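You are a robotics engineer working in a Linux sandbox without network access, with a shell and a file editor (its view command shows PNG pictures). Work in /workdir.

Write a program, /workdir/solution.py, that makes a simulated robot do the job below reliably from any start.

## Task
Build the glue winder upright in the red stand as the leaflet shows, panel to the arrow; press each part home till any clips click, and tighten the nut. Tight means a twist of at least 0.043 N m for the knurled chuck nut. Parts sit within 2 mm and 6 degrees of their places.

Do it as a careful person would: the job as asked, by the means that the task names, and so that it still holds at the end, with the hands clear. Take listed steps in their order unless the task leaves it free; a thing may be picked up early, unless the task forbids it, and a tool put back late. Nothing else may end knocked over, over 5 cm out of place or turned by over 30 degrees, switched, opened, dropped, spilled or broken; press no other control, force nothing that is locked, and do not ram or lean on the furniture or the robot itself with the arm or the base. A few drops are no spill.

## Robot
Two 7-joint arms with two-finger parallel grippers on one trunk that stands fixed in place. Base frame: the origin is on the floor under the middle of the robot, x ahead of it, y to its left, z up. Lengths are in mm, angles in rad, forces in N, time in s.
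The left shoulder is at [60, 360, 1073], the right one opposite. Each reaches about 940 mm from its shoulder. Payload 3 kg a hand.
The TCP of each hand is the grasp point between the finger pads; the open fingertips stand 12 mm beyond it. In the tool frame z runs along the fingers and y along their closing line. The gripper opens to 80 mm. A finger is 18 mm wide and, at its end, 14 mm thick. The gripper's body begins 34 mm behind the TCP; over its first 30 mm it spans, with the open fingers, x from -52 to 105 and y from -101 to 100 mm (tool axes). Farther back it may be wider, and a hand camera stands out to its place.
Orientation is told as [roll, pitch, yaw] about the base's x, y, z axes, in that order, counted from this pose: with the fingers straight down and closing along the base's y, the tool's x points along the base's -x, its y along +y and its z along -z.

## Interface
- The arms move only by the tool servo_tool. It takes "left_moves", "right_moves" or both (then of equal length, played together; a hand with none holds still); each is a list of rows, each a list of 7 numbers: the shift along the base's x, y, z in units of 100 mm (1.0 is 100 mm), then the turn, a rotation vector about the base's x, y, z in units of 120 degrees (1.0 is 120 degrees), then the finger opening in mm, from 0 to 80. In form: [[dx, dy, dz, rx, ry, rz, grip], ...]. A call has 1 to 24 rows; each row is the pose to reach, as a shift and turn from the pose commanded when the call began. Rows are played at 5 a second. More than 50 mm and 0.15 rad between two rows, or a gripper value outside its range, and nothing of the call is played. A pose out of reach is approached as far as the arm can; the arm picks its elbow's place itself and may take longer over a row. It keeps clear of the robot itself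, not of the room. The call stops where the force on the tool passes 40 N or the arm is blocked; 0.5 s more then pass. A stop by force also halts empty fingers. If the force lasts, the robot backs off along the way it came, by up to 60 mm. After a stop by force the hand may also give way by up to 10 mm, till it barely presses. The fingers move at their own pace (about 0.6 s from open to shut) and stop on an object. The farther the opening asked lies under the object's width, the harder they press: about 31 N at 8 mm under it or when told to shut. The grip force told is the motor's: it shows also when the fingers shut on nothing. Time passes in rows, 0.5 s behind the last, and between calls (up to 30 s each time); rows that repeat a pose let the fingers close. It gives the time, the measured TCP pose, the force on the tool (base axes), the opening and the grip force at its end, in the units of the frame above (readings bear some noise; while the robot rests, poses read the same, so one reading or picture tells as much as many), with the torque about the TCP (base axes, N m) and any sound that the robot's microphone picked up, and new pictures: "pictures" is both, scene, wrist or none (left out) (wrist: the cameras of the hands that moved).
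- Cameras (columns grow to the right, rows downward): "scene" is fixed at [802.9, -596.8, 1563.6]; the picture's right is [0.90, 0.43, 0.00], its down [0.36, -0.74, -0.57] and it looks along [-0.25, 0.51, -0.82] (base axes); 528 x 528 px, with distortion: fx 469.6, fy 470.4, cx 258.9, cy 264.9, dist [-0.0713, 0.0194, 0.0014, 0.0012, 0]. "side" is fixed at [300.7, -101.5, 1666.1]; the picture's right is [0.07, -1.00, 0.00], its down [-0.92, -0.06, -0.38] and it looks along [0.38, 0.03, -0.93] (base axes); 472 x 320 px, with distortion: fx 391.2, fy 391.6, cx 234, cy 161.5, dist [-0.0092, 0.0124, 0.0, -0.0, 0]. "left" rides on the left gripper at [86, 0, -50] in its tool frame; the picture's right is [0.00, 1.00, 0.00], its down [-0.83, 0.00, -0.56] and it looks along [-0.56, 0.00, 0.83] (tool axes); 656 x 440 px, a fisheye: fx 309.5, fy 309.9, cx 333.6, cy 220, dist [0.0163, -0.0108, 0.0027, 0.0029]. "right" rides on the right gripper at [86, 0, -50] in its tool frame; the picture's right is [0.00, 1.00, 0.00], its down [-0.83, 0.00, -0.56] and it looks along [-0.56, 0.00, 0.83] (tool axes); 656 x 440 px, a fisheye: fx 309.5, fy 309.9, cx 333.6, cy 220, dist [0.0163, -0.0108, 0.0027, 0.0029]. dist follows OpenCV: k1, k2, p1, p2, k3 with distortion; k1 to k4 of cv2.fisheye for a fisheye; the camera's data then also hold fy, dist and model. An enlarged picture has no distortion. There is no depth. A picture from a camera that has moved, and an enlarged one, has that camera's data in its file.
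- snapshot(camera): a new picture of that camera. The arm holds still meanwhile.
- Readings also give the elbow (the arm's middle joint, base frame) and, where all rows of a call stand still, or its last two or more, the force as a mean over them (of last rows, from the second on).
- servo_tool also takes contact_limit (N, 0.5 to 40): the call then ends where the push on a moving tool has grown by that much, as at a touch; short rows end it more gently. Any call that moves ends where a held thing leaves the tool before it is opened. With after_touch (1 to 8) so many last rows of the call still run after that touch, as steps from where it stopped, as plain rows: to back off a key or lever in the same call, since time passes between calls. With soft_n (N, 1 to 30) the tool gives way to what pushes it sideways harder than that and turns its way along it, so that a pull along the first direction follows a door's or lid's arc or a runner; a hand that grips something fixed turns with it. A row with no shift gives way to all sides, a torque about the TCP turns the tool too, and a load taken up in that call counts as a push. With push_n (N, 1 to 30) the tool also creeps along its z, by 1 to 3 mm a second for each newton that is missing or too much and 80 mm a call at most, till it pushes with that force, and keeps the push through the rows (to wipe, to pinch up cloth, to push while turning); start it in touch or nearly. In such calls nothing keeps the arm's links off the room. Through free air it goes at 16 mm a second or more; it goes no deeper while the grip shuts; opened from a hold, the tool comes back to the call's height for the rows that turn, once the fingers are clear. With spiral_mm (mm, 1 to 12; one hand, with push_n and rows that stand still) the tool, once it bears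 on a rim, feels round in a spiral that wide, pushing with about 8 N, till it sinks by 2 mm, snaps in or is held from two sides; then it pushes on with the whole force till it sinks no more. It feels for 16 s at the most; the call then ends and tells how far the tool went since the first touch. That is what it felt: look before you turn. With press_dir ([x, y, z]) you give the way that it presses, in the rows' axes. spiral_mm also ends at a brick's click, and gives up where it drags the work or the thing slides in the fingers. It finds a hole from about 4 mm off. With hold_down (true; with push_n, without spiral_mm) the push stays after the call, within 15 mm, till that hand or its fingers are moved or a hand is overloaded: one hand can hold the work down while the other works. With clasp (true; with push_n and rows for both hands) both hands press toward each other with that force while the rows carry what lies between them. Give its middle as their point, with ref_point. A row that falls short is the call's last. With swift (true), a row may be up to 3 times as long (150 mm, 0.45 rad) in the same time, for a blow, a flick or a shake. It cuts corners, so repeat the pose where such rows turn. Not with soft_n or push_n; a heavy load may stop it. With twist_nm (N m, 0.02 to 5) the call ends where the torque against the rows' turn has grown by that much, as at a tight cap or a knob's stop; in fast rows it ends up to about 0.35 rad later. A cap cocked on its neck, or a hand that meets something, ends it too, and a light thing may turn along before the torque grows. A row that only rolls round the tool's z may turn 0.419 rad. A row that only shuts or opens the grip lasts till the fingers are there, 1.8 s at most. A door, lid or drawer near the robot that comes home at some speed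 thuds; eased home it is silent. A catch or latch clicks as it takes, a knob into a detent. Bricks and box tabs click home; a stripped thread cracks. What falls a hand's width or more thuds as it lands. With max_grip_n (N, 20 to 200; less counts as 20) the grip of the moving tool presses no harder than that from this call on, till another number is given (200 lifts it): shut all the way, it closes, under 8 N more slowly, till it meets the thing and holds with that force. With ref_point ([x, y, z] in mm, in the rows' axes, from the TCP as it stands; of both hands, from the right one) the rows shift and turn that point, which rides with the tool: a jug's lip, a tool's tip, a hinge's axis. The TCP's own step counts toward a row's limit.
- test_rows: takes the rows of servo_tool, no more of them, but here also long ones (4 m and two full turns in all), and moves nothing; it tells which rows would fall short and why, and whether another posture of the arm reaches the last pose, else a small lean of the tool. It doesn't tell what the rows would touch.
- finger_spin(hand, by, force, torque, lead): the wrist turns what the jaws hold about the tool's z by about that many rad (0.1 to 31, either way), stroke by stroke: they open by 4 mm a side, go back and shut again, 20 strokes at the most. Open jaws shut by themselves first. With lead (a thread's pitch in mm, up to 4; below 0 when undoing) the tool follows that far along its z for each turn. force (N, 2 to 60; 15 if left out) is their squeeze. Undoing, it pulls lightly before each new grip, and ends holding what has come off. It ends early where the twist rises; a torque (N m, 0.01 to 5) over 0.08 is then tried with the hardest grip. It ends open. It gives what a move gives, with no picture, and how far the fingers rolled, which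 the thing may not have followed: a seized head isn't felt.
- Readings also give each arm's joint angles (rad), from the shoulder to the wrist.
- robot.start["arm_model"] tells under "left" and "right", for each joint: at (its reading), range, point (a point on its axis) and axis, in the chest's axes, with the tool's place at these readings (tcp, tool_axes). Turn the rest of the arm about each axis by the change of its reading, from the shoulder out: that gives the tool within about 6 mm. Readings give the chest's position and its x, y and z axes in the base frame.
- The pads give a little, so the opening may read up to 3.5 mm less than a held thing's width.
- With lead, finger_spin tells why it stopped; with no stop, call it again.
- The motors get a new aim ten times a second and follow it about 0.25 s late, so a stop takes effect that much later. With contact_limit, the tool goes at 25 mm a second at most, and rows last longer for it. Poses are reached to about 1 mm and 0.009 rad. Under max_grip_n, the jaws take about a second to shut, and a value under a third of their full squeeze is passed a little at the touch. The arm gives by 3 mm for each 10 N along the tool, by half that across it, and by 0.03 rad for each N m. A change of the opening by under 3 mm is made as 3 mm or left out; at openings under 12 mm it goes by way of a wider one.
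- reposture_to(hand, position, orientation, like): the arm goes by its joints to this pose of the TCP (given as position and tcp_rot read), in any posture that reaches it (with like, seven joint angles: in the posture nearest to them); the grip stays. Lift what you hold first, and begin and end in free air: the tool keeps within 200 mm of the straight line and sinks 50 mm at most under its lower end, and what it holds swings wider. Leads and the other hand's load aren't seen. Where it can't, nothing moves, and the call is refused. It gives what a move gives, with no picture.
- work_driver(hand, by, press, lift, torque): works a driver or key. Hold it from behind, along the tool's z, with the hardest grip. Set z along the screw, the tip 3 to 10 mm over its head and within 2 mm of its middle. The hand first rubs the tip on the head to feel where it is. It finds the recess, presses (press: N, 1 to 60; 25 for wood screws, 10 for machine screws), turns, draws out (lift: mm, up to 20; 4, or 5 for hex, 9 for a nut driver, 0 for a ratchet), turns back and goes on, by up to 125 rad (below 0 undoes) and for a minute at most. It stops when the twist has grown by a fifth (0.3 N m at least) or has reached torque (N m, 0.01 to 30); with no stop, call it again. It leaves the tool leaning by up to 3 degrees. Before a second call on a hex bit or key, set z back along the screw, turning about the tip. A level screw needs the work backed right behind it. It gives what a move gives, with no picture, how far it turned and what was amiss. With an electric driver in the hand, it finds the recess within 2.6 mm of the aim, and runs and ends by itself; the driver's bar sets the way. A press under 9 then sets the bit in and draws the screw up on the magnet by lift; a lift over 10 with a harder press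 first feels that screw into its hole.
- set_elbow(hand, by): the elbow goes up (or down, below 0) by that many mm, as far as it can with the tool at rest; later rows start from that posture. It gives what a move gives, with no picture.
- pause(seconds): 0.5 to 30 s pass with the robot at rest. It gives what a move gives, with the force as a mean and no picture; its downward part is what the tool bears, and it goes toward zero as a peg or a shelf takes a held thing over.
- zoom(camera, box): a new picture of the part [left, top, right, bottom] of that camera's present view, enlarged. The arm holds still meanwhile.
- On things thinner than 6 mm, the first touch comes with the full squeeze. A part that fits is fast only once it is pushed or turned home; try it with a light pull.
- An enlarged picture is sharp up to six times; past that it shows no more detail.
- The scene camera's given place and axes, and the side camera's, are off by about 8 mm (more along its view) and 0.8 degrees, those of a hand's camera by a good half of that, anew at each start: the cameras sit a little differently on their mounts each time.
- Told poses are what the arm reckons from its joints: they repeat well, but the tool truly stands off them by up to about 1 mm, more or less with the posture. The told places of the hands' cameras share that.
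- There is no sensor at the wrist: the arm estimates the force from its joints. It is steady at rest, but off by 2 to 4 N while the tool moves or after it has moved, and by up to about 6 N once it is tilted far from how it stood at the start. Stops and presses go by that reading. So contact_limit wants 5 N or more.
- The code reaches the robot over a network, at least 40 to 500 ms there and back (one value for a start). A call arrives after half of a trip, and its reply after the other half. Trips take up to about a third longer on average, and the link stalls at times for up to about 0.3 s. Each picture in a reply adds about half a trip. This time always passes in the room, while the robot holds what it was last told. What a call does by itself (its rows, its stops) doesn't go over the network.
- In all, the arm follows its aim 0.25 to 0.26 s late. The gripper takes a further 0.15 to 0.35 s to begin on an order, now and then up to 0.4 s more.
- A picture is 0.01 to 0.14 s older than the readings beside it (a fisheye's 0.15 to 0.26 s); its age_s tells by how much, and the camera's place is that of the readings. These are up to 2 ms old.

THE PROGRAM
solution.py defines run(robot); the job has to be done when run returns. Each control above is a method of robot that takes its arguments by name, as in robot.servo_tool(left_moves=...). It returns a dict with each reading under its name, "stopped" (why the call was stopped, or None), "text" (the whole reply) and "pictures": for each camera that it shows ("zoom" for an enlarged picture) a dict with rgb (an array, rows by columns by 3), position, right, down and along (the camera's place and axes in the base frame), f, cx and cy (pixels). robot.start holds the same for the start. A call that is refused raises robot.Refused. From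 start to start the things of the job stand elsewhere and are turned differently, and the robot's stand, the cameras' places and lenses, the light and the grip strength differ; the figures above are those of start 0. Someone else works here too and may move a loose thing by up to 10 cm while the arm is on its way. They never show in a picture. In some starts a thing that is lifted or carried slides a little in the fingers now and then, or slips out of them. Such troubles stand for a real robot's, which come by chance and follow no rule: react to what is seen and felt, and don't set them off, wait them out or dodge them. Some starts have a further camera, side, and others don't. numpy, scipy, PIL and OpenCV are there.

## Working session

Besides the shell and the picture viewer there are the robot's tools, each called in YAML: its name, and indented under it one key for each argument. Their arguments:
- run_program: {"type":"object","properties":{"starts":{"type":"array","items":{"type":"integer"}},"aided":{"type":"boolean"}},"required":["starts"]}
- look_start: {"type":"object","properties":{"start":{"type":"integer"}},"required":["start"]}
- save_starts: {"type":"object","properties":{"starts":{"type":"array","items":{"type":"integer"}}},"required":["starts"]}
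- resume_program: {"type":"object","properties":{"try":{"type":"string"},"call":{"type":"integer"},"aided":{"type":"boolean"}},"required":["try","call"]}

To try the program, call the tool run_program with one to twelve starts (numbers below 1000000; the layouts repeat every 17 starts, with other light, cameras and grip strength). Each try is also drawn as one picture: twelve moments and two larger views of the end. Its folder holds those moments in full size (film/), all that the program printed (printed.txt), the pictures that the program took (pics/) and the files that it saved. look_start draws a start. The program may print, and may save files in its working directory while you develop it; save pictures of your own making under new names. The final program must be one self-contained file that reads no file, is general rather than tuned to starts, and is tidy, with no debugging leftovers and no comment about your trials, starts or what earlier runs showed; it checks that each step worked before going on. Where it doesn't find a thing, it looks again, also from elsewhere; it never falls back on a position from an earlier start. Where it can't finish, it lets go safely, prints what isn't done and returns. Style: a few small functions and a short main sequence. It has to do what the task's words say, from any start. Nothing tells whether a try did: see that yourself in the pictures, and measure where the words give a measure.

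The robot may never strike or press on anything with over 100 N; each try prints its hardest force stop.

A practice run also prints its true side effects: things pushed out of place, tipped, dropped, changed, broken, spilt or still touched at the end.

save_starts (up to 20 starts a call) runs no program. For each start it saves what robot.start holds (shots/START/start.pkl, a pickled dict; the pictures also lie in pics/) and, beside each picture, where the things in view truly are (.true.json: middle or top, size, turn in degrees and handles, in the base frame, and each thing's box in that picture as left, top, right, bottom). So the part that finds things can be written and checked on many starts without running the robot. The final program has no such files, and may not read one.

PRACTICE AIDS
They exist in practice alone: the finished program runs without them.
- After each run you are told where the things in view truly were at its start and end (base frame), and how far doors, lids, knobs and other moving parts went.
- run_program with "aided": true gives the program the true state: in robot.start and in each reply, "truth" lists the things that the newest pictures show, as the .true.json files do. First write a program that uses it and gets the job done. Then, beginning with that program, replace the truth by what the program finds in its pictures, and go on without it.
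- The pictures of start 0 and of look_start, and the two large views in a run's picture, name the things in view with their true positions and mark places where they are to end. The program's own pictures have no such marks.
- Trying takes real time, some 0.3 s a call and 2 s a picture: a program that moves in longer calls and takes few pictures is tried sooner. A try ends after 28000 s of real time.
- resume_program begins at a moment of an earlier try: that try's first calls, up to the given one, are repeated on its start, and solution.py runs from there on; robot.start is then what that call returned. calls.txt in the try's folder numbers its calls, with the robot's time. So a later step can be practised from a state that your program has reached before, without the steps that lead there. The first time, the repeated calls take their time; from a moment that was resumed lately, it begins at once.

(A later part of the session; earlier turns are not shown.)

```bash
cd /workdir; cat src/i_plan.py src/j_hands.py
```

```text
# ---------------------------------------------------------------- choosing grasps

TILTS = sorted({*range(-165, 181, 15), -50, -40, 40, 50})
SQUARE, ASKEW = ((0, 0),), (*[(lean, 0) for lean in (-8, 8, -16, 16)], *[(0, skew) for skew in (-15, 15, -30, 30)])
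EFFORTS = list(itertools.product((SQUARE, ASKEW), (SPARE_AT_EASE, SPARE_AT_LEAST)))
ALL_BUT_LYING = turn(X, 105), turn(Y, 105)  # as far as a hand can turn a part that stands upside down; it tips the rest
HAND_CORNERS = np.array([corner for box in HAND for corner in itertools.product(*box.T)])


def nearest_rest(at):
    return max((UPRIGHT, UPSIDE_DOWN, ON_FRONT, ON_BACK, ON_SIDE, inverse(ON_SIDE)), key=lambda rest: rest[2, :3] @ at[2, :3])


def at_rest(room, part, at):
    """The pose into which the part tips when it is let go just over the floor."""
    up, middle = at[:3, :3] @ nearest_rest(at)[2, :3], apply(at, part.shape.middle)
    at = about(middle, turn(unit(np.cross(up, Z)), np.degrees(np.arccos(min(up[2], 1))))) @ at
    return shift(z=room.floor(middle) - apply(at, part.shape.skin)[:, 2].min()) @ at


def centred(shape, load):
    """The pose in the tool, shifted to the middle between the fingers."""
    return shift(y=-apply(load, shape.middle)[1]) @ load


class Grasp:
    """A way to hold a part, given by the tool's pose on it and the height from which on the pads bear.

    Where room is short the hand leans to one side or is skewed about the vertical; the part follows as the fingers close."""

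    def __init__(self, part, tool, width, tips, cost, lean=0, skew=0):
        self.part, self.pose, self.width, self.cost, self.lean, self.skew = part, tool, width, cost, lean, skew
        self.opening = max(width + 7 + abs(skew) * min(part.shape.radius, 30) / 30, 14)
        self.stretch, self.boxes = np.arange(max(tips, 0), part.top, 0.1)[:, None] * Z, finger_boxes(width, self.opening)
        self.tips = np.array(list(itertools.product((-8.8, 8.8), np.unique(self.boxes[[0, 3], :, 1]), (-5, 12.4))))

    def firm(self, load):
        """Whether the pads cover enough of the part's axis when it has this pose in the tool."""
        x, _, z = np.abs(apply(load, self.stretch) - 4 * Z).T
        return np.sum((x < 7.5) & (z < 8.6) & (0.78 * x + z < 13)) >= min(0.6 * len(x), 40)

    def on(self, room, at, spare):
        """The tool's pose on the part at a pose, that far over the floor, and the part's pose in the tool then; or None."""
        tool = at @ self.pose
        if abs(tool[2, 1]) > 0.35 or tool[2, 2] > -0.4:
            return None
        leaning = about(apply(tool, 7.5 * Z), turn(Z, self.skew) @ turn(unit(np.cross(tool[:3, 1], Z)), self.lean))
        tips = apply(leaning @ tool, self.tips)
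        tool = shift(z=max(0.0, spare - np.min(tips[:, 2] - room.floor(tips, 1.5)))) @ leaning @ tool
        load = centred(self.part.shape, inverse(tool) @ leaning @ at)
        return (tool, load) if self.firm(load) else None


def grasps_of(part, leans):
    """Grasps across the part, turned about its axis and tilted about the closing line; a round one also from end to end."""
    for side, tilt, tips, (lean, skew) in itertools.product(part.sides or range(0, 360, 30), TILTS, part.tips, leans):
        tool = turn(Z, side) @ turn(Y, tilt) @ DOWNWARD @ shift(x=4 * np.sin(np.radians(tilt)), z=-7.5)
        cost = 0.6 * part.tips.index(tips) + 0.2 * (side in part.sides[2:]) + abs(skew) / 20
        yield Grasp(part, shift(z=tips - apply(tool, PAD)[:, 2].min()) @ tool, part.width(side, tips), tips, cost, lean, skew)
    for side, way, (lean, skew) in itertools.product(range(0, 360, 30), (90, -90), leans):
        if not part.sides and part.shape.high[2] < 40:
            tool = pose(part.shape.middle) @ turn(Z, side) @ turn(X, way) @ shift(z=-6)
            yield Grasp(part, tool, part.shape.high[2], 0, 0.8 + abs(skew) / 20, lean, skew)


@dataclass(eq=False)
class Move:
    """One grasp that takes a part to a goal, with what it costs and the loose parts that are in its way."""
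    arm: Arm
    grasp: Grasp
    tool: np.ndarray
    load: np.ndarray
    cost: float
    blockers: list
    goal: np.ndarray = None
    last: bool = False  # whether the goal is in the build


class Planner:
    """Finds ways to move one part among the other things."""

    def __init__(self, room, part, looks=()):
        self.room, self.part, self.at, self.looks = room, part, room.things[part.name].pose, looks
        self.grasps, self.patience = {}, 30000
        self.loose = {name: room.things[name].dots for name in room.loose() if name not in (part.name, "rod")}
        build, foot = room.dots(without={*room.things} - {*room.built} | {part.name}), room.things["stand"].pose[:3, 3]
        self.build = np.r_[build, foot + np.arange(0, build[:, 2].max() - foot[2], 2)[:, None] * Z]  # with its upright axis
        self.fixed = room.dots(without=[part.name, *self.loose, *room.built])
        self.fixtures = np.r_[self.fixed, room.things["stand"].dots]
        self.everything, self.holds, self.reached, self.spare = room.dots(without=[part.name]), {}, {}, SPARE_AT_EASE

    def judge(self, grasp, tool):
        """What it costs to have the hand there, and the loose parts in its way; None if it can't be there."""
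        self.patience -= 1
        corners = apply(tool, HAND_CORNERS)
        headroom = np.min(corners[:, 2] - self.room.floor(corners, 15))
        if (self.patience < 0 or headroom < 4 or gap(HAND, tool, self.fixed) < 6 or gap(HAND, tool, self.build) < 5
                or gap(grasp.boxes, tool, self.build) < 0.1 or gap(grasp.boxes, tool, self.fixed) < 0.4):
            return None
        gaps = {name: min(gap(grasp.boxes, tool, dots), gap(HAND, tool, dots) - 2)
                for name, dots in self.loose.items() if np.abs(dots[0] - tool[:3, 3]).max() < 220}
        blockers = [name for name in gaps if gaps[name] < 2]
        tight = min([10, headroom, *[each for each in gaps.values() if each >= 2]])
        return 1.5 * np.arccos(np.clip(-tool[2, 2], -1, 1)) + 3 / tight + 6 * len(blockers), blockers

    def reaches(self, arm, tool, lift=shift(z=50)):
        """Whether the arm gets there, and so lifted too."""
        key = arm.side, lift.tobytes(), self.spare.sum(), tool.round(1).tobytes()
        if key not in self.reached:
            joints = arm.chain.reach(tool, self.spare)
            self.reached[key] = (joints is not None and self.room.links_leeway(arm, joints, self.everything) > 0
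                                 and arm.chain.solve(lift @ tool, joints, SPARE_AT_LEAST / 2) is not None)
        return self.reached[key]

    def holds_at(self, at, leans):
        """The ways to take hold of the part at a pose, the cheapest first.

        The move for which the last look was taken counts as cheaper, and after two looks its arm keeps the task.
        A hold that has come to nothing counts as dearer, and isn't tried a third time."""
        key, dots = (at.tobytes(), leans), apply(at, self.part.shape.dots)
        if leans not in self.grasps:
            self.grasps[leans] = list(grasps_of(self.part, leans))
        if key not in self.holds:
            spare = 0.7 + min(0.0, np.min(dots[:, 2] - self.room.floor(dots, -2))) if at is self.at else 1.1
            holds, arms = [], [self.looks[-1].arm] if at is self.at and len(self.looks) > 1 else self.room.arms
            for grasp in self.grasps[leans]:
                tool, load = grasp.on(self.room, at, spare) or (None, None)
                verdict = tool is not None and gap(HAND, tool, dots) > 4 and self.judge(grasp, tool)
                if verdict and grasp.skew and cKDTree(apply(tool @ load, self.part.shape.dots)).query(
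                        self.everything, distance_upper_bound=2)[0].min() < 2:
                    continue
                tries = verdict and sum(distance(tool, each) < 8 and angle(tool, each) < 14 for each in self.room.tried)
                if verdict and tries < 2:
                    cost = grasp.cost + verdict[0] + 5 * abs(tool[2, 1]) + 3 * tries + 3 / np.clip(gap(grasp.boxes, tool, self.fixtures), 0.5, 10)
                    for arm in arms:
                        begun = any(look.arm is arm and angle(look.tool, tool) < 20 for look in self.looks[-1:])
                        holds.append(Move(arm, grasp, tool, load, cost + arm.effort(tool) - 0.7 * begun, verdict[1]))
            self.holds[key] = sorted(holds, key=lambda hold: hold.cost)
        return self.holds[key]

    def moves(self, at, goals, leans, lift):
        """For each hold of the part at a pose, the best way to one of the goals."""
        for hold in self.holds_at(at, leans):
            options = []
            for goal in goals:
                tool = goal @ inverse(hold.load)
                tips = apply(tool, hold.grasp.tips)
                verdict = (tool[2, 2] < (0.1 if hold.grasp.width < 7 else -0.4) and np.all(tips[:, 2] > self.room.floor(tips) + 0.3)
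                           and self.reaches(hold.arm, hold.tool) and self.judge(hold.grasp, tool))
                if verdict:
                    options.append(replace(hold, goal=goal, cost=hold.cost + verdict[0] + hold.arm.effort(tool),
                                           blockers=hold.blockers + verdict[1]))
            yield from itertools.islice((move for move in sorted(options, key=lambda move: move.cost)
                                         if self.reaches(hold.arm, move.goal @ inverse(hold.load), lift)), 1)

    def best_move(self, at, goals, leans=SQUARE, lift=shift(z=30)):
        return min(itertools.islice(self.moves(at, goals, leans, lift), 6), key=lambda move: move.cost, default=None)

    def seats(self):
        """The poses in the build that are right for the part."""
        spins = (0,) if self.part.name == "housing" else (0, 180) if self.part.sides else range(0, 360, 30)
        seat = self.room.things[self.part.base].pose @ shift(z=self.part.seat + self.part.slides)
        return [seat @ turn(Z, spin) for spin in spins]

    def free_spots(self, away_from=()):
        """A few level places on the mat and the boards with much room round them, near the robot and off these points."""
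        grid = apply(self.room.things["stand"].pose, list(itertools.product(range(-230, 231, 10), range(-170, 101, 10), [0])))
        crowd = np.r_[self.everything[self.everything[:, 2] < self.room.table + 100], np.reshape(away_from, (-1, 3))]
        space, size = cKDTree(crowd[:, :2]).query(grid[:, :2])[0], np.linalg.norm(self.part.shape.high[:2]) + 3
        near = np.min([np.linalg.norm(grid - arm.chain.points[0], axis=1) for arm in self.room.arms], axis=0)
        good = (space > self.part.shape.radius + 8) & (self.room.floor(grid, size) == self.room.floor(grid, -size))
        spots = []
        for spot in grid[good][np.argsort((np.abs(near - 620) / 6 - np.minimum(space, 80))[good])]:
            if len(spots) < 5 and all(np.linalg.norm(spot - other) > 60 for other in spots):
                spots.append(np.r_[spot[:2], self.room.floor(spot)])
        return spots

    def stopovers(self, rests, away_from=()):
        """Poses at free spots in which the part lies flat, in lists by rest and spot."""
        for rest, spot in itertools.product(rests, self.free_spots(away_from)):
            things = [resting(self.part.shape, rest, yaw, spot) for yaw in range(0, 360, 30)]
            yield [thing.pose for thing in things
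                   if np.all(self.room.floor(thing.dots, 3) == spot[2]) and np.all(self.room.floor(thing.dots, -3) == spot[2])]

    def toward_seat(self, at, stops, leans=SQUARE):
        """The first move of a way into the build on which the part is put down so many times, or None."""
        if not stops:
            seats, top = self.seats(), self.room.things[list(self.part.gates)[0]]
            return self.best_move(at, seats, leans, top.pose @ shift(z=top.shape.high[2] + 20) @ inverse(seats[0]))
        lying = ALL_BUT_LYING if at[2, 2] < -0.7 else () if at[2, 2] > 0.7 else (nearest_rest(at),)
        for goals in self.stopovers((UPRIGHT, *lying)):
            moves = [move for move in (self.best_move(at, [goal], leans) for goal in goals) if move]
            for move in sorted(moves, key=lambda move: move.cost):
                if self.toward_seat(at_rest(self.room, self.part, move.goal), stops - 1):
                    return move
        return None

    def next_move(self):
        """The next move toward the seat, by the way with the fewest stops; None if there is no way."""
        for stops, leans, self.spare in [(stops, leans, spare) for counts in ((0, 1), (2,)) for leans, spare in EFFORTS
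                                         for stops in counts]:
            move = self.toward_seat(self.at, stops, leans)
            if move:
                return replace(move, last=not stops)
        return None

    def move_aside(self, away_from):
        """A move that takes the part to a free spot off these points, upright if that can be."""
        for leans, self.spare in EFFORTS:
            for goals in self.stopovers((UPRIGHT, nearest_rest(self.at)), away_from):
                move = self.best_move(self.at, goals, leans)
                if move:
                    return move
        raise Trouble(f"there is no way to put the {self.part.name} aside")


# ---------------------------------------------------------------- taking and putting down

def over(room, arm, tool, opening, margin):
    """The tool's pose, raised till the hand and its load are that far from everything."""
    boxes, dots = hand_boxes(opening, arm.load), room.dots()
    for _ in range(150):
        if min(gap(boxes, tool, dots), lowest(boxes, tool) - room.table - 5) >= margin:
            break
        tool = shift(z=2) @ tool
    return tool


def settled(part, at):
    """The pose with a small tilt taken out, and with its x level if the part is round and doesn't stand."""
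    if not part.sides and abs(at[2, 2]) < 0.99:
        at = at @ turn(Z, np.degrees(np.arctan2(at[2, 0], -at[2, 1])))
    tilt = np.cross(at[:3, :3] @ nearest_rest(at)[2, :3], Z)
    return about(apply(at, part.shape.middle), nudge(np.r_[0, 0, 0, tilt])) @ at if np.linalg.norm(tilt) < 0.09 else at


def measure(room, move):
    """Fits the part's pose to two close views from over it, and tells whether it is there."""
    arm, part, opening = move.arm, move.grasp.part, move.grasp.opening
    thing = room.things[part.name]
    room.park(room.other(arm))
    hover = over(room, arm, move.tool, opening, 12)
    swings = [about(thing.middle, turn(Z, degrees)) @ hover for degrees in (50, -50, 30, -30)]
    firsts = sorted(swings[:2], key=lambda tool: angle(tool, arm.tool)) + swings[2:] + [shift(z=50) @ hover]
    if not any(room.try_move(arm, over(room, arm, tool, opening, 12), opening) for tool in firsts):
        room.move(arm, shift(z=30) @ hover, opening)
    views = [room.look(arm, thing.middle, part.shape.radius + 12, room.screens())]
    room.move(arm, hover, opening)
    views.append(room.look(arm, thing.middle, part.shape.radius + 12, room.screens()))
    best_of(views, thing, [turn(axis, 180) for axis in (X, Y, Z)], 4, (4, 4, 6), 6)
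    thing.pose = settled(part, thing.pose)
    shares = fit([(view, thing) for view in views], {thing: slack(pose(thing.middle), 1, (0.01, 0.01, 2))},
                 (1.2,), (0.25, 0.2, 0.15, 0.1))
    return np.mean(np.nan_to_num(shares) * [view.colour_share(thing) for view in views]) > 0.2


def rise(room, arm, margin=15):
    """Goes straight up till the hand and its load are clear."""
    arm.go(path(arm.aim, over(room, arm, arm.aim, arm.width, margin), speed=8))


def grip(room, move):
    """Takes hold of the part."""
    arm, grasp, name = move.arm, move.grasp, move.grasp.part.name
    hover = over(room, arm, move.tool, grasp.opening, 10)
    room.tried.append(move.tool)
    room.move(arm, hover, grasp.opening, rest=0)
    if not arm.home_in(move.tool):
        raise Trouble(f"something is in the way of the {arm.side} hand")
    load = inverse(arm.tool) @ move.tool @ move.load
    arm.set_grip(0, rest=2, max_grip_n=20 if grasp.part.top < 3 else 200)
    note('  width',arm.width,'of %.1f'%grasp.width,arm.reply[arm.side+'_finger_force'])
    if not arm.has_hold(grasp):
        raise Trouble(f"the fingers didn't get the {name}")
    thing = room.things.pop(name)
    arm.load = Thing(thing.shape, centred(thing.shape, pose(load[:3, 3], move.load[:3, :3])))
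    arm.grasp, arm.taken_from, arm.clicked = grasp, thing.pose, False


def let_go(room, arm):
    """Opens the fingers and draws them back. Gives the part that they held."""
    thing = room.things[arm.grasp.part.name] = arm.held()
    arm.load = None
    arm.set_grip(arm.grasp.opening, rest=2)
    rise(room, arm, 8)
    return thing


def put_down(room, arm, goal):
    tool = goal @ inverse(arm.load.pose)
    room.move(arm, over(room, arm, tool, arm.width, 12), rest=1)
    arm.home_in(tool)
    thing = let_go(room, arm)
    if abs(goal[2, 2] - ALL_BUT_LYING[0][2, 2]) < 0.01:
        thing.pose = at_rest(room, arm.grasp.part, thing.pose)


def take(room, part, plan=Planner.next_move, depth=0):
    """Takes the part by the move that the plan gives, once nothing is in the way and a close look bears it out."""
    looks = []
    for _ in range(9):
        if part.name not in room.things and not find(room, part):
            raise Trouble(f"the {part.name} is nowhere to be seen")
        move = plan(Planner(room, part, looks))
        note(part.name,*((move.arm.side,label(move.grasp),'last' if move.last else 'stopover %s'%six(move.goal),move.blockers) if move else ('NO WAY',six(room.things[part.name].pose))))
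        if not move:
            room.lose(part.name)
            raise Trouble(f"there is no way to bring the {part.name} to its place")
        if move.blockers and depth < 2:
            needed = np.r_[apply(move.tool, HAND_CORNERS), room.things[part.name].dots]
            persist(room, put_aside, PARTS[move.blockers[0]], needed, depth + 1, tries=2)
        elif move.blockers:
            break
        elif looks and looks[-1].arm is move.arm and (len(looks) > 1 or angle(looks[-1].tool, move.tool) < 40):
            grip(room, move)
            rise(room, move.arm)
            return move
        elif measure(room, move):
            looks.append(move)
        else:
            room.lose(part.name)
            looks = []
    raise Trouble(f"the {part.name} can't be taken")


def put_aside(room, part, away_from, depth=0):
    move = take(room, part, lambda planner: planner.move_aside(away_from), depth)
    put_down(room, move.arm, move.goal)


def clear_round_stand(room):
    """Puts those parts aside which no hand would get at once the build has grown as far as their turn."""
    future, stand = copy.copy(room), room.things["stand"]
    future.things, future.built = dict(room.things), list(room.built)
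    for part in PARTS.values():
        if part.name in room.things and np.linalg.norm(room.things[part.name].middle - stand.middle) < 130:
            future.things[part.name] = room.things[part.name]
            planner = Planner(future, part)
            planner.spare = SPARE_AT_LEAST
            if not any(planner.reaches(hold.arm, hold.tool) for hold in planner.holds_at(planner.at, SQUARE)):
                put_aside(room, part, apply(stand.pose, outline(0, 140)))
        future.things[part.name] = Thing(part.shape, future.things[part.base].pose @ shift(z=part.seat))
        future.built.append(part.name)


def fetch(room, part):
    """Takes the part in a way that lets it go into the build; turns it or hands it on by putting it down."""
    for _ in range(5):
        move = take(room, part)
        if move.last:
            return move
        put_down(room, move.arm, move.goal)
    raise Trouble(f"the {part.name} can't be brought into a fit position")
```

```bash
cd /workdir; cat src/k_build.py src/l_nut.py src/x_main.py
```

```text
# ---------------------------------------------------------------- building

WELL_SEEN = 0.26


def watch(room, arm, point):
    """Brings the other arm's camera to where it sees the point past this arm's hand and fingers."""
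    def cost(off, azimuth, elevation, away):
        ray = point + np.arange(-away, 0, 8)[:, None] * apply(turn(Z, azimuth) @ turn(Y, elevation), X)
        return (abs(off - 45) / 15 + away / 150 + abs(elevation - 24) / 10 + abs((azimuth - facing + 180) % 360 - 180) / 60
                + max(15 - gap(HAND, arm.tool, ray), 0) / 3)

    other, closing = room.other(arm), heading(arm.tool[:3, 1])
    facing = heading(point - other.chain.points[0])
    options = [(off, azimuth, elevation, away)
               for off in (45, 35, 55, 25, 65) for azimuth in closing + np.array([off, -off, 180 + off, 180 - off])
               for elevation in (24, 32, 40) for away in (250, 320, 400, 480, 600)]
    stations = [option[1:] for option in sorted(options, key=lambda option: cost(*option))]
    if not room.go_to_see(other, point, stations):
        room.refold_for(other, other.home)
        if not room.go_to_see(other, point, stations):
            raise Trouble(f"the {other.side} arm finds no place from which to watch the build")


def sight(room, arm, thing, point, radius=38, play=2.0):
    """Fits the thing and the build to a view of the point by each camera. Tells how well the thing shows."""
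    built = [each for name, each in room.things.items() if name in room.built and each is not thing]
    views = [room.look(each, point, radius, [thing, *room.screens()]) for each in (arm, room.other(arm))]
    eye = views[0].eye
    cameras = {view.mount: slack(view.mount.pose, 1.5, spread) for view, spread in zip(views, (0.001, 0.05))}
    lock_on([(view, each) for view in views for each in built], cameras, 4)
    leans = [turn(axis, degrees / max(thing.shape.radius, 15)) for degrees in (150, -150, 300, -300) for axis in (X, Y)]
    best_of(views, thing, leans, play, 3, 2.5 * np.max(play))
    loose = {each: slack(pose(each.middle), 0.15, 0.3) for each in built[1:]}
    shares = fit([(view, each) for each in (thing, *built) for view in views],
                 {**loose, **cameras, thing: slack(pose(thing.middle), np.divide(play, 2), 1.5)}, widths=(0.25, 0.2, 0.15, 0.1, 0.1))
    shown = showing(thing, views, shares)
    for each in (thing, *built):
        each.pose = pose(eye - views[0].eye) @ each.pose
    return shown


def sight_in_build(room, arm, part, thing):
    """As sight, for a part that is in the build. Of the rod no end shows there, so its height is left as it is."""
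    if part.name == "rod":
        return sight(room, arm, thing, apply(thing.pose, 36 * Z), 52, (3, 3, 0.05))
    return sight(room, arm, thing, apply(thing.pose, min(part.shape.middle[2], 20) * Z))


def check_load(room, arm):
    """Finds by both cameras how the part truly sits in the fingers."""
    held = arm.held()
    for play in (2, 4):
        shown = sight(room, arm, held, held.pose[:3, 3], play=play)
        if shown > WELL_SEEN:
            break
    if shown < WELL_SEEN / 2:
        raise Trouble(f"the {arm.grasp.part.name} doesn't show between the fingers")
    arm.load.pose = inverse(arm.tool) @ held.pose


def in_line(room, part, gate, height, now):
    """The pose in which the part is in line with the gate and that far over it, and is turned the least from now."""
    at = room.things[gate].pose @ shift(z=part.gates[gate] + height)
    spin = heading((inverse(at) @ now)[:3, 0])
    return at @ turn(Z, 180 * round(spin / 180) if part.sides else spin)


def tool_in_line(room, arm, gate, height):
    return in_line(room, arm.grasp.part, gate, height, arm.held().pose) @ inverse(arm.load.pose)


def height_over(room, arm, gate):
    """How high the held part's bottom is over the mouth of the gate."""
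    return (inverse(room.things[gate].pose) @ arm.held().pose)[2, 3] - arm.grasp.part.gates[gate]


def steer(room, arm, gate, heights, aside=(0, 0), **options):
    """Takes the held part through these heights over the gate, in line with it. Tells whether nothing stopped it."""
    aims = [shift(*aside, (arm.tool - arm.aim)[2, 3]) @ arm.aim_for(tool_in_line(room, arm, gate, each)) for each in heights]
    return not arm.play([*path(arm.aim, aims[0], speed=6), *aims[1:]], rest=1, **options)


def descend(room, arm, gate, height):
    """Lowers the held part, in line with the gate, to that height over it. Tells whether nothing stopped it."""
    now = height_over(room, arm, gate)
    return now < height + 1.5 or steer(room, arm, gate, np.linspace(now, height, int((now - height) / 4) + 2), contact_limit=12)


def enter(room, arm, gate):
    """Lowers the held part into the gate; where it lands on the rim, lifts it and tries again a little aside."""
    for tries in range(18):
        free = descend(room, arm, gate, 3)
        if tries % 3 == 0:
            check_load(room, arm)
        if free:
            steer(room, arm, gate, (3, 1.5, 0, -1.5, -3), apply(turn(Z, 137.5 * tries), 0.2 * np.sqrt(tries) * X)[:2])
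        note('  peck',gate,six(inverse(room.things[gate].pose)@arm.held().pose),'h %.2f'%height_over(room, arm, gate),arm.force)
        if height_over(room, arm, gate) < -1.5:
            return
        arm.go([shift(z=3) @ arm.aim, shift(z=6) @ arm.aim], rest=1)
    raise Trouble(f"the {arm.grasp.part.name} doesn't go into the {gate}")


def press(arm, force, depth):
    """Pushes straight down till clips click, the force is reached or the hand has sunk that far, and eases off.

    The arm bends outward under the load, so its aim is drawn back to keep the hand in place."""
    free, start, lag = arm.force, arm.tool[:3, 3], (arm.tool - arm.aim)[:3, 3]
    inward = unit((arm.chain.points[0] - start) * (1, 1, 0))
    for _ in range(25):
        push, gone = arm.force - free, arm.tool[:3, 3] - start
        if arm.clicked and push[2] > 12 or push[2] > force or -gone[2] > depth:
            break
        down = np.clip((force - push[2]) / 2.5, 1.2, 2.5)
        aside = (0.2 * down * inward + 0.15 * push) * (push[2] > 2.5) - 0.7 * gone
        if arm.play([shift(*aside[:2], -down) @ arm.aim], rest=1):
            return
        note('   press gone',arm.tool[:3,3]-start,'lag',(arm.tool-arm.aim)[:3,3],arm.force-free,arm.width,'%.1f'%angle(arm.tool,arm.aim))
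    arm.play(path(arm.aim, pose(arm.tool[:3, 3] - lag, arm.aim[:3, :3]), speed=3))


def hold_over(room, move):
    """Brings the part over the build, and the other hand's camera to where it can watch."""
    arm, part = move.arm, move.grasp.part
    goal = in_line(room, part, list(part.gates)[0], 8, move.goal)
    room.move(arm, over(room, arm, goal @ inverse(arm.load.pose), arm.width, 7))
    watch(room, arm, goal[:3, 3])
    check_load(room, arm)


def push_in(room, arm):
    """Takes the held part through its gates and presses it home."""
    part = arm.grasp.part
    for gate in part.gates:
        if height_over(room, arm, gate) > 60:
            room.park(room.other(arm))
            descend(room, arm, gate, 6)
            watch(room, arm, arm.held().pose[:3, 3])
        enter(room, arm, gate)
    descend(room, arm, part.base, 4 - part.travel)
    note('   press from %.2f'%(height_over(room, arm, part.base)+part.travel))
    press(arm, part.press, height_over(room, arm, part.base) + part.travel + 5)
    let_go(room, arm)


def drop_in(room, arm):
    """Lets the held part slide into a pocket that is too narrow for the fingers, from just over its rim."""
    part = arm.grasp.part
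    descend(room, arm, part.base, 3)
    check_load(room, arm)
    tool = tool_in_line(room, arm, part.base, 0)
    rim = room.things[part.base].pose[2, 3] + part.gates[part.base]
    arm.home_in(shift(z=max(rim + 0.2 - lowest(arm.grasp.boxes, tool), 0)) @ tool, within=0.25)
    thing = let_go(room, arm)
    thing.pose = in_line(room, part, part.base, -part.travel, thing.pose)


def press_on_top(room, arm, part, force):
    """Presses on the part with the fingertips, or with one of them if it lies in a pocket. Gives the arm that did it."""
    corners, thing = part.shape.triangles.reshape(-1, 3), room.things[part.name]
    opening = 40 if part.drops else 7 if part.name in ON_THE_SHAFT else 0
    crown = corners[np.hypot(*corners[:, :2].T) > 3.6 * (part.name in ON_THE_SHAFT), 2].max() + FINGER.high[2]
    at = pose(apply(thing.pose, crown * Z), room.things["stand"].pose[:3, :3])
    tools = [at @ turn(Z, side) @ DOWNWARD @ shift(y=27 * part.drops) for side in ((0, 180) if part.drops else (90, 270))]
    options = [(each.effort(tool) + (each is not arm), each, tool) for each in room.arms for tool in tools
               if gap(HAND, tool, room.dots()) > 3 and each.chain.reach(tool) is not None]
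    if not options:
        raise Trouble(f"no hand gets over the {part.name}")
    _, arm, tool = min(options, key=lambda option: option[0])
    room.move(arm, over(room, arm, tool, opening, 8), opening, rest=1)
    arm.home_in(shift(z=2 + 2 * part.drops) @ tool)
    arm.clicked = False
    press(arm, force, 12)
    thing.pose[2, 3] += min((arm.tool - tool)[2, 3], 0)
    rise(room, arm, 8)
    return arm


def misfit(room, arm, part):
    """How far a part in the build is aside of its seat and over it, and how it leans. None if it doesn't show."""
    thing = room.things[part.name]
    was, shown = thing.pose, sight_in_build(room, arm, part, thing)
    if shown < WELL_SEEN:
        thing.pose = was
    at = inverse(room.things[part.base].pose @ shift(z=part.seat)) @ thing.pose
    note('SEATED',part.name,six(at),'%.2f'%shown,'CLICKED' if arm.clicked else '')
    return (np.hypot(*at[:2, 3]), at[2, 3], np.degrees(np.arccos(min(at[2, 2], 1)))) if shown > WELL_SEEN / 2 else None


def make_sure(room, arm, part):
    """Tells whether the part is home. If it stands too high, or its clips haven't clicked, it is pressed again."""
    clicked = False
    for presses in range(3):
        clicked |= arm.clicked and part.has_clips
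        aside, high, lean = misfit(room, arm, part) or (np.inf, 0, 0)
        if aside < 2 and high < (1, 1.5, 2)[presses] and lean < part.lean and (clicked or not part.has_clips or presses):
            return True
        if aside > 4 or high > 12 or presses == 2:
            break
        arm = press_on_top(room, arm, part, max(1.15 * part.press, 8))
        watch(room, arm, room.things[part.name].middle)
    return clicked


def add_to_build(room, part):
    """Notes the part as built. Its pose is turned to agree with the stand's as far as its shape allows."""
    thing = room.things[part.name]
    spin = heading((inverse(room.things["stand"].pose) @ thing.pose)[:3, 0])
    thing.pose = thing.pose @ turn(Z, -180 * round(spin / 180) if part.sides else -spin)
    room.built.append(part.name)
    room.tried.clear()


# ---------------------------------------------------------------- the nut and the rod

PITCH, THREAD = 0.75, 1080  # mm a turn, and degrees from the thread's start to its end
DRAWN_BACK = shift(z=-45)


def picture_upright(room, *names):
    """Takes these parts to stand straight up in their seats, wherever they leaned last."""
    for part in map(PARTS.get, names):
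        room.things[part.name].pose = pose(apply(room.things[part.base].pose, part.seat * Z))


def holds_in_place(room, part):
    """The ways to take hold of a part in the build that are within reach, the cheapest first."""
    planner = Planner(room, part)
    for planner.spare in (SPARE_AT_EASE, SPARE_AT_LEAST):
        holds = [*itertools.islice((hold for hold in planner.holds_at(planner.at, SQUARE) if all(
            planner.reaches(hold.arm, tool, shift(z=25)) for tool in (hold.tool, hold.tool @ DRAWN_BACK))), 12)]
        if holds:
            return holds
    raise Trouble(f"no hand gets at the {part.name}")


class Spanner:
    """A hand that turns the nut stroke by stroke, with a grip too light to strip the thread."""

    def __init__(self, room, hold, joints, turned=0.0):
        nut = room.things["nut"].pose
        self.arm, self.opening, self.point, self.tool = hold.arm, hold.grasp.opening + 1, nut[:3, 3], nut @ inverse(hold.load)
        self.now, self.turned, self.lag = 0.0, turned, np.zeros(3)
        back, ahead = (self.free_arc(room, joints, way) for way in (1, -1))
        self.length = min(back + ahead, 120)
        self.first = (back - ahead + self.length) / 2

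    def free_arc(self, room, joints, way):
        """How many degrees the hand can go round the nut, one way."""
        dots = room.dots(without=room.built)
        for degrees in range(0, 127, 7):
            there = about(self.point, turn(Z, way * (degrees + 7))) @ self.tool
            joints = self.arm.chain.solve(there, joints, 0.15)
            if joints is None or min(room.links_leeway(self.arm, joints, dots), room.arms_leeway(self.arm, joints),
                                     gap(HAND, there, dots) - 10) < 0:
                break
        return degrees

    def at(self, degrees, push=0.0):
        """The aim for the hand at that angle round the nut, which it follows down the thread."""
        down = push + PITCH * min(self.turned, THREAD) / 360
        return pose(-self.lag - down * Z) @ about(self.point, turn(Z, degrees)) @ self.tool

    def swing(self, to, push=0.0):
        self.arm.go([self.at(each, push) for each in np.linspace(self.now, to, int(abs(to - self.now) / 7.6) + 2)[1:]], rest=1)
        self.now = to

    def stroke(self):
        """Turns the nut on from a new grip. Tells whether it is fast: then its corners slip past the pads and part them."""
        self.swing(self.first)
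        self.lag = (self.arm.tool - self.arm.aim)[:3, 3]
        self.arm.go([self.at(self.first)], 0, rest=2, max_grip_n=20)
        widths, steps = [self.arm.width], 1 if self.turned + self.length < THREAD - 60 else int(np.ceil(self.length / 15))
        for to in self.first - self.length * np.arange(1, steps + 1) / steps:
            self.turned += self.now - to
            self.swing(to, push=1)
            widths.append(self.arm.width)
            note('   turned %.0f'%self.turned,widths,(self.arm.tool-self.arm.aim)[:3,3]-self.lag,self.arm.force)
            slipped = np.ptp(widths[1:]) > 0.6
            if slipped:
                break
        self.arm.set_grip(self.opening)
        return slipped

    def run_down(self):
        """Goes on till the nut has proved fast in two grips running, and tells whether it has."""
        slips = 0
        while slips < 2 and self.turned < 1.6 * THREAD and self.length > 25:
            slips = slips + 1 if self.stroke() else 0
        return slips == 2


def tighten(room):
    """Comes at the nut from the side, past the rod, turns it till it is fast, and checks that it has gone all the way down."""
    part = PARTS["nut"]
    picture_upright(room, "collet", "rod", "nut")
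    hold = max(holds_in_place(room, part), key=lambda hold: Spanner(room, hold, hold.arm.chain.reach(hold.tool)).length)
    arm, opening = hold.arm, hold.grasp.opening + 1
    room.move(arm, over(room, arm, hold.tool @ DRAWN_BACK, opening, 8), opening)
    watch(room, arm, room.things["nut"].middle)
    high = (misfit(room, arm, part) or (0, 0, 0))[1]
    room.park(room.other(arm))
    picture_upright(room, "nut")
    arm.go(path(arm.aim, room.things["nut"].pose @ inverse(hold.load), speed=6), contact_limit=10)
    spanner = Spanner(room, hold, arm.joints, turned=np.clip(-high / PITCH * 360, 0, THREAD) * (high < -0.8))
    note('  spanner',arm.side,label(hold.grasp),spanner.first,spanner.length,spanner.turned)
    fast = spanner.run_down()
    spanner.swing(0)
    arm.go(path(arm.aim, arm.aim @ DRAWN_BACK, speed=8))
    room.things["nut"].pose[2, 3] -= PITCH * THREAD / 360
    watch(room, arm, room.things["nut"].middle)
    if not fast or (misfit(room, arm, part) or (0, 0, 0))[1] > -1.4:
        raise Trouble("the nut isn't tight")


def stand_rod(room):
    """The rod has play in the collet: takes it by its top, sets it upright and lets go, till it stays so."""
    part = PARTS["rod"]
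    picture_upright(room, "collet", "rod")
    hold = holds_in_place(room, part)[0]
    arm = hold.arm
    room.move(arm, over(room, arm, hold.tool, hold.grasp.opening, 10), hold.grasp.opening)
    watch(room, arm, room.things["rod"].middle)
    for _ in range(5):
        rod = room.things["rod"]
        if sight_in_build(room, arm, part, rod) < WELL_SEEN:
            raise Trouble("the rod doesn't show")
        note('  rod stands',six(rod.pose))
        if rod.pose[2, 2] > np.cos(np.radians(2)):
            return
        grip(room, replace(hold, tool=rod.pose @ inverse(hold.load)))
        held = arm.held()
        if sight_in_build(room, arm, part, held) > WELL_SEEN:
            arm.load.pose = inverse(arm.tool) @ held.pose
        arm.home_in(tool_in_line(room, arm, part.base, height_over(room, arm, part.base)), within=0.3)
        let_go(room, arm)
    raise Trouble("the rod doesn't stay upright")


# ---------------------------------------------------------------- the job

def free_hands(room):
    """After a step that failed: puts back what a hand still holds, notes what it has lost, and draws the hands up."""
    for arm in room.arms:
        if arm.load:
            arm.play([arm.aim], 0, rest=2)
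            part = arm.grasp.part
            if part.name in room.built:
                let_go(room, arm)
            elif arm.width > arm.grasp.width / 3:
                rise(room, arm)
                put_down(room, arm, arm.taken_from)
            else:
                room.things[part.name], arm.load = arm.held(), None
                room.lose(part.name)
        arm.play([arm.aim], max(arm.grip, arm.width + 7), rest=1)
        rise(room, arm)


def persist(room, step, *arguments, tries=6):
    """Does a step; if it fails, frees the hands and tries it again."""
    for again in range(tries):
        try:
            if again:
                free_hands(room)
            return step(room, *arguments)
        except (Trouble, room.refusal) as trouble:
            note('TROUBLE',__import__('traceback').format_exc())
            reason = trouble
    raise Trouble(reason)


def is_in_seat(room, part):
    """Whether a part that was last known to be at the build has ended in its seat, after another press if need be."""
    was, seat = room.things.get(part.name), room.things[part.base].pose @ shift(z=part.seat)
    last = room.misses.get(part.name, [np.full(3, np.inf)])[-1] if was is None else was.middle
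    if np.linalg.norm((last - seat[:3, 3])[:2]) > 25:
        return False
    thing, arm = Thing(part.shape, seat), room.nearest_arm(seat[:3, 3])
    room.park(room.other(arm))
    view_from_above(room, arm, thing.middle, 50, away=220)
    watch(room, arm, thing.middle)
    if sight_in_build(room, arm, part, thing) < WELL_SEEN:
        return False
    room.things[part.name] = thing
    return make_sure(room, arm, part)


def build_in(room, part):
    """Brings the part to its seat in the build and presses it home."""
    if not is_in_seat(room, part):
        move = fetch(room, part)
        hold_over(room, move)
        (drop_in if part.drops else push_in)(room, move.arm)
        if not make_sure(room, move.arm, part):
            raise Trouble(f"the {part.name} isn't in its place")
    add_to_build(room, part)


def withdraw(room):
    free_hands(room)
    for arm in room.arms:
        room.park(arm)


def run(robot):
    room = Room(robot)
    steps = [("look the table over", survey), ("clear round the stand", clear_round_stand),
             *[(f"build the {part.name} in", build_in, part) for part in PARTS.values()],
             ("tighten the nut", tighten), ("set the rod upright", stand_rod)]
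    try:
        while steps:
            persist(room, *steps[0][1:])
            steps.pop(0)
        print("The glue winder is built and its nut is tight.")
    except Trouble as trouble:
        print(f"Stopped: {trouble}. Not done: {', '.join(step[0] for step in steps)}.")
    try:
        persist(room, withdraw)
    except Trouble as trouble:
        print(f"The hands aren't clear: {trouble}.")
```

```bash
cd /workdir; cat dev/harness.py dev/harness2.py dev/w.py dev/tiles2.py; cat /tmp/e.py; ls runs | tail; ls runs/038* | head -30
```

```text
import pickle, time, os, sys
np.set_printoptions(precision=2, suppress=True, linewidth=170)
def truth(o):
    t=o.get('truth'); t=t['things'] if isinstance(t,dict) else t
    return {x['name']:x for x in t or []}
_vi=View.__init__
def _init(s,picture,*a,**k): _vi(s,picture,*a,**k); s.rgb=picture['rgb']
View.__init__=_init
def pack(v): return dict(pic=dict(rgb=v.rgb,f=v.focal,cx=v.centre[0],cy=v.centre[1]),carrier=v.carrier,mount=v.mount.pose)
def unpack(d): return View(d['pic'],d['carrier'],d['mount'])
def draw(view,things,scale=1):
    im=view.rgb.copy()
    if scale!=1: im=cv2.resize(im,None,fx=scale,fy=scale,interpolation=cv2.INTER_CUBIC)
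    for t,col in zip(things,itertools.cycle([(255,0,255),(255,255,0),(0,255,255)])):
        ids,w=view.edges(t); u=(view.pixels(apply(t.pose,t.shape.points[ids]))+.5)*scale-.5
        for p in u: cv2.circle(im,(int(p[0]*16),int(p[1]*16)),14,col,-1,cv2.LINE_AA,4)
    return np.ascontiguousarray(im[::-1,::-1] if view.camera[2,1]>0 else im)
def sheet(ims,out,cols=3,size=560,labels=None):
    ims=[cv2.resize(i,(size,size),interpolation=cv2.INTER_AREA) for i in ims]
    for i,l in zip(ims,labels or []): cv2.putText(i,str(l),(4,16),0,.5,(255,255,0),1,cv2.LINE_AA)
    while len(ims)%cols: ims.append(np.zeros_like(ims[0]))
    cv2.imwrite(out,np.vstack([np.hstack(ims[i:i+cols]) for i in range(0,len(ims),cols)])[...,::-1])
def six(p): return np.r_[p[:3,3],np.degrees(Rotation.from_matrix(p[:3,:3]).as_rotvec())]
LONG={'tail piece':'tail piece','blue contact board':'contact board','round cell':'cell','green control board':'control board','drive motor':'motor','gearbox':'gearbox','ball bearing':'bearing','winding rod':'rod','cell sleeve':'cell sleeve','motor mount':'motor mount','tool housing':'housing','nose piece':'nose piece','chuck body':'chuck body','knurled chuck nut':'nut','collet':'collet'}
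ALLSH={**SHAPES,**POSTS,'stand':STAND,'bolts':BOLTS,'leaflet':LEAFLET,'next kit':NEXT_KIT}
def freeze(room): return dict(tints=[a.tint for a in room.arms],things={n:t.pose.copy() for n,t in room.things.items()},built=list(room.built),table=room.table,misses=dict(room.misses),aims=[a.aim for a in room.arms],grasps=[a.grasp and {**vars(a.grasp),'part':a.grasp.part.name} for a in room.arms],arms=[(a.mount,a.grip,None if a.load is None else ([n for n in SHAPES if SHAPES[n] is a.load.shape][0],a.load.pose)) for a in room.arms])
def thaw(room,f):
    room.things={n:Thing(ALLSH[n],p.copy()) for n,p in f['things'].items()}; room.built=list(f['built']); room.table=f['table']; room.misses=dict(f['misses'])
    for a,t in zip(room.arms,f.get('tints',())): a.tint=t
    for a,(m,g,l) in zip(room.arms,f['arms']): a.mount,a.grip,a.load=m,g,l and Thing(SHAPES[l[0]],l[1])
    for a,g in zip(room.arms,f.get('grasps',())): 
        if isinstance(g,dict): a.grasp=Grasp.__new__(Grasp); vars(a.grasp).update(g,part=PARTS[g['part']])
def note(*a): pass
def label(g):
    p=g.pose; side=heading(p[:3,1])-90; tilt=np.degrees(np.arctan2(-(turn(Z,-side)@p)[0,2],-p[2,2]))
    return ('end' if abs(p[2,1])>.5 else '%d/%d'%(round(side)%360,round(tilt)))+('L%dS%d'%(g.lean,g.skew) if g.lean or g.skew else '')


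import builtins, re, resource
START=int(re.findall(r'start(\d+)',os.getcwd())[-1]) if 'start' in os.getcwd() else -1
def note(*a):
    with open('log.txt','a') as f: builtins.print(*a,file=f)
class Proxy:
    def __init__(s,robot,start=None,calls=0): s.r=robot; s.start=start or robot.start; s.calls=calls; s.Refused=robot.Refused; s.last=robot.start; s.truth={}
    def __getattr__(s,name):
        f=getattr(s.r,name)
        def g(**k):
            s.calls+=1; o=f(**k); s.last=o
            if o.get('truth'): s.truth.update({LONG.get(n,n):t for n,t in truth(o).items()})
            if name!='zoom':
                extra=[l for l in o['text'].split('\n') if not re.match(r'(left_|right_|chest|t:|truth)',l) and l.strip()]
                extra=[l for l in extra if not re.match(r'(left|right) joints allow|stops so far',l)]
                if extra or o.get('stopped'): note('   #',s.calls,name,('|'.join(extra) or o.get('stopped'))[:400])
            return o
        return g
LOOKS=[]; NDUMP=[0]
_look=Room.look
def _l(s,*a,**k): v=_look(s,*a,**k); LOOKS.append(v); del LOOKS[:-4]; return v
Room.look=_l
def dump(tag,views,things,P):
    f='d%03d_%s'%(P.calls,tag.replace(' ','_'))
    sheet([draw(v,things) for v in views],f+'.jpg',cols=len(views),size=640)
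    pickle.dump(dict(views=[pack(v) for v in views],things=[([n for n in ALLSH if ALLSH[n] is t.shape][0],t.pose.copy()) for t in things],arms=[(a.tool,a.width) for a in ROOM[0].arms]),open(f+'.pkl','wb'))
ROOM=[]
def checkpoint(room,P,tag,**more):
    st={k:v for k,v in P.start.items() if k!='truth'}
    pickle.dump(dict(calls=P.calls,room=freeze(room),start=st,**more),open('cp_%s.pkl'%tag.replace(' ','_'),'wb')); note('checkpoint',tag,'call',P.calls,'t',P.last.get('t'),'cpu %.0f'%time.process_time(),'MB',resource.getrusage(0).ru_maxrss//1024)
def begin(robot):
    import signal
    def boom(*a): raise SystemExit('WATCHDOG')
    signal.signal(signal.SIGALRM,boom); signal.alarm(globals().get('WATCH',900))
    f='/workdir/dev/resume%d.pkl'%START
    if robot.start['t']>0.5:
        c=pickle.load(open(f,'rb')); P=Proxy(robot,c['start'],c['calls']); room=Room(P); thaw(room,c['room'])
        for i,a in enumerate(room.arms): a.read(robot.start); a.aim=c['room']['aims'][i] if distance(c['room']['aims'][i],a.tool)<3 else (note('REPLAY DIVERGED'),a.tool)[1]
    else: c=None; P=Proxy(robot); room=Room(P)
    ROOM[:]=[room]
    return P,room,c
def versus(P,name,thing):
    t=P.truth.get(name)
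    return '' if t is None else 'vs truth %s yaw %.1f tilt %.1f'%(thing.middle-t['centre'],t['yaw'],t['tilt'])
def use(P,room):
    g=globals()
    m0,s0=g['measure'],g['sight']
    def m1(room,move):
        th=room.things[move.grasp.part.name]; was=th.pose.copy(); ok=m0(room,move)
        note(' measure',move.grasp.part.name,ok,'moved',th.middle-apply(was,th.shape.middle),'%.1f'%angle(was,th.pose),six(th.pose),'low %.2f'%(th.dots[:,2].min()-room.floor(th.middle)),versus(P,move.grasp.part.name,th))
        dump('m',LOOKS[-2:],[th],P); return ok
    def s1(room,arm,thing,*a,**k):
        was=thing.pose.copy(); S=room.things['stand'].pose.copy(); r=s0(room,arm,thing,*a,**k); S1=room.things['stand'].pose
        note(' sight',P.calls,'moved',six(inverse(was)@thing.pose),'build',(S1-S)[:3,3],'in stand',six(inverse(S1)@thing.pose),'last',six(inverse(S1)@room.things[[n for n in room.built if n in room.things][-1]].pose),np.round(r,2)[:2] if np.ndim(r) else '%.2f'%r)
        dump('s',LOOKS[-2:],[thing]+[room.things[n] for n in room.built[::-1] if n in room.things and room.things[n] is not thing][:2],P); return r
    g['measure'],g['sight']=m1,s1
def stack(P,room):
    S=room.things['stand'].pose
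    return ' '.join('%s %s/%.0f'%(n[:4],apply(inverse(S),P.truth[n]['centre']).round(1),P.truth[n]['tilt']) for n in room.built[-3:] if n in P.truth)
_run=run
def run(robot):
    P,room,c=begin(robot); use(P,room); g=globals(); id0,p0,l0=identify,persist,let_go
    def id1(room,parts,views,tumbled=False):
        if not tumbled: pickle.dump(dict(views=[pack(v) for v in views],room=freeze(room),start={k:v for k,v in P.start.items() if k!='truth'},truth=P.truth),open('tiles.pkl','wb'))
        return id0(room,parts,views,tumbled)
    def p1(room,step,*a,**kw):
        if kw: return p0(room,step,*a,**kw)
        tag=a[0].name if a else step.__name__
        if c is not None and (tag=='survey' or tag in c['room']['built']): return
        if c is not None and any(x.load for x in room.arms):
            arm=[x for x in room.arms if x.load][0]; push_in(room,arm); make_sure(room,arm,a[0]); add_to_build(room,a[0])
        else: p0(room,step,*a)
        if tag=='survey':
            note('missing',[n for n in PARTS if n not in room.things])
            for n in PARTS:
                if n in room.things and n in P.truth and np.linalg.norm(room.things[n].middle-P.truth[n]['centre'])>6: note('WRONG',n,versus(P,n,room.things[n]))
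        note('TRUTH',stack(P,room)); checkpoint(room,P,tag)
        if tag=='stand_rod' and 'after_rod' in g: after_rod(room,P)
    g['identify'],g['persist'],g['Room']=id1,p1,lambda robot:room
    try: _run(robot)
    except Exception as e:
        import traceback; note(traceback.format_exc()); print('CRASH',room.built[-1],repr(e)[:200])
exec(open('/workdir/dev/tiles.py').read())
import glob
TINT={39:((.9,1.01),(.9,1.03)),40:((.9,1.06),(.8,1.16)),41:((.88,1.02),(.87,1.06)),42:((.9,1.01),(.89,1.04)),46:((.9,1.1),(.78,1.2)),48:((.88,1.1),(.88,1.1))}
def tiles(f,tint=None):
    o=pickle.load(open(f,'rb')); room=Room(types.SimpleNamespace(start=o['start'],Refused=Trouble)); thaw(room,o['room']); V=[]
    for v in o['views']:
        i=int(np.argmin([np.abs(a.mount-v['mount']).sum() for a in room.arms]))
        if tint: v['pic']['rgb']=np.clip(v['pic']['rgb']/(np.array([tint[i][0],1,tint[i][1]])/FINGERS_WHITE)+.5,0,255).astype(np.uint8)
        V.append(unpack(v)); V[-1].screens=hand(V[-1])
    return room,V,o['truth']
if __name__=='__main__':
  for k in map(int,sys.argv[1:]):
    f=sorted(glob.glob(f'runs/*_start{k}/tiles.pkl'))[-1]; room,views,T=tiles(f,TINT.get(k))
    for v in views: v.screens+=room.screens()
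    part=PARTS['chuck body']; t=T['chuck body']; print(k,'truth',t['centre'],t['yaw'],t['tilt'],'views',len(views))
    for effort in (1,3,8):
        for shape,st,_ in part.guises(False):
            r=search(views,shape,part.colour,st,room.table+4,room.on_table,effort,part.mark); print('  ',effort,[('%.2f'%s,int(np.linalg.norm(x.middle-t['centre']))) for s,x in r[:6]])
    c=np.array(t['centre']); ims=[]
    for v in views:
        if v.shows(c[None])[0]:
            u=v.pixels(c).astype(int); ims.append(np.ascontiguousarray(cv2.copyMakeBorder(v.rgb,60,60,60,60,0)[u[1]:u[1]+120,u[0]:u[0]+120][::-1,::-1]))
    sheet(ims[:4],f'/tmp/c{k}.jpg',cols=4,size=360)
import re
def sub(f,a,b,n=1):
    s=open('src/'+f).read(); assert s.count(a)>=1,(f,a); assert n!=1 or s.count(a)==1,(f,a,s.count(a)); open('src/'+f,'w').write(s.replace(a,b))
034_start35
035_start35
036_start35
037_start35
038_start39
038_start40
038_start41
038_start42
038_start46
038_start48
runs/038_start39:
calls.txt
cp_bearing.pkl
cp_cell.pkl
cp_cell_sleeve.pkl
cp_chuck_body.pkl
cp_clear_round_stand.pkl
cp_collet.pkl
cp_contact_board.pkl
cp_control_board.pkl
cp_gearbox.pkl
cp_housing.pkl
cp_motor.pkl
cp_motor_mount.pkl
cp_nose_piece.pkl
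cp_nut.pkl
cp_rod.pkl
cp_stand_rod.pkl
cp_survey.pkl
cp_tail_piece.pkl
cp_tighten.pkl
cp_withdraw.pkl
d071_m.jpg
d071_m.pkl
d081_s.jpg
d081_s.pkl
d084_s.jpg
d084_s.pkl
d095_s.jpg
d095_s.pkl
```

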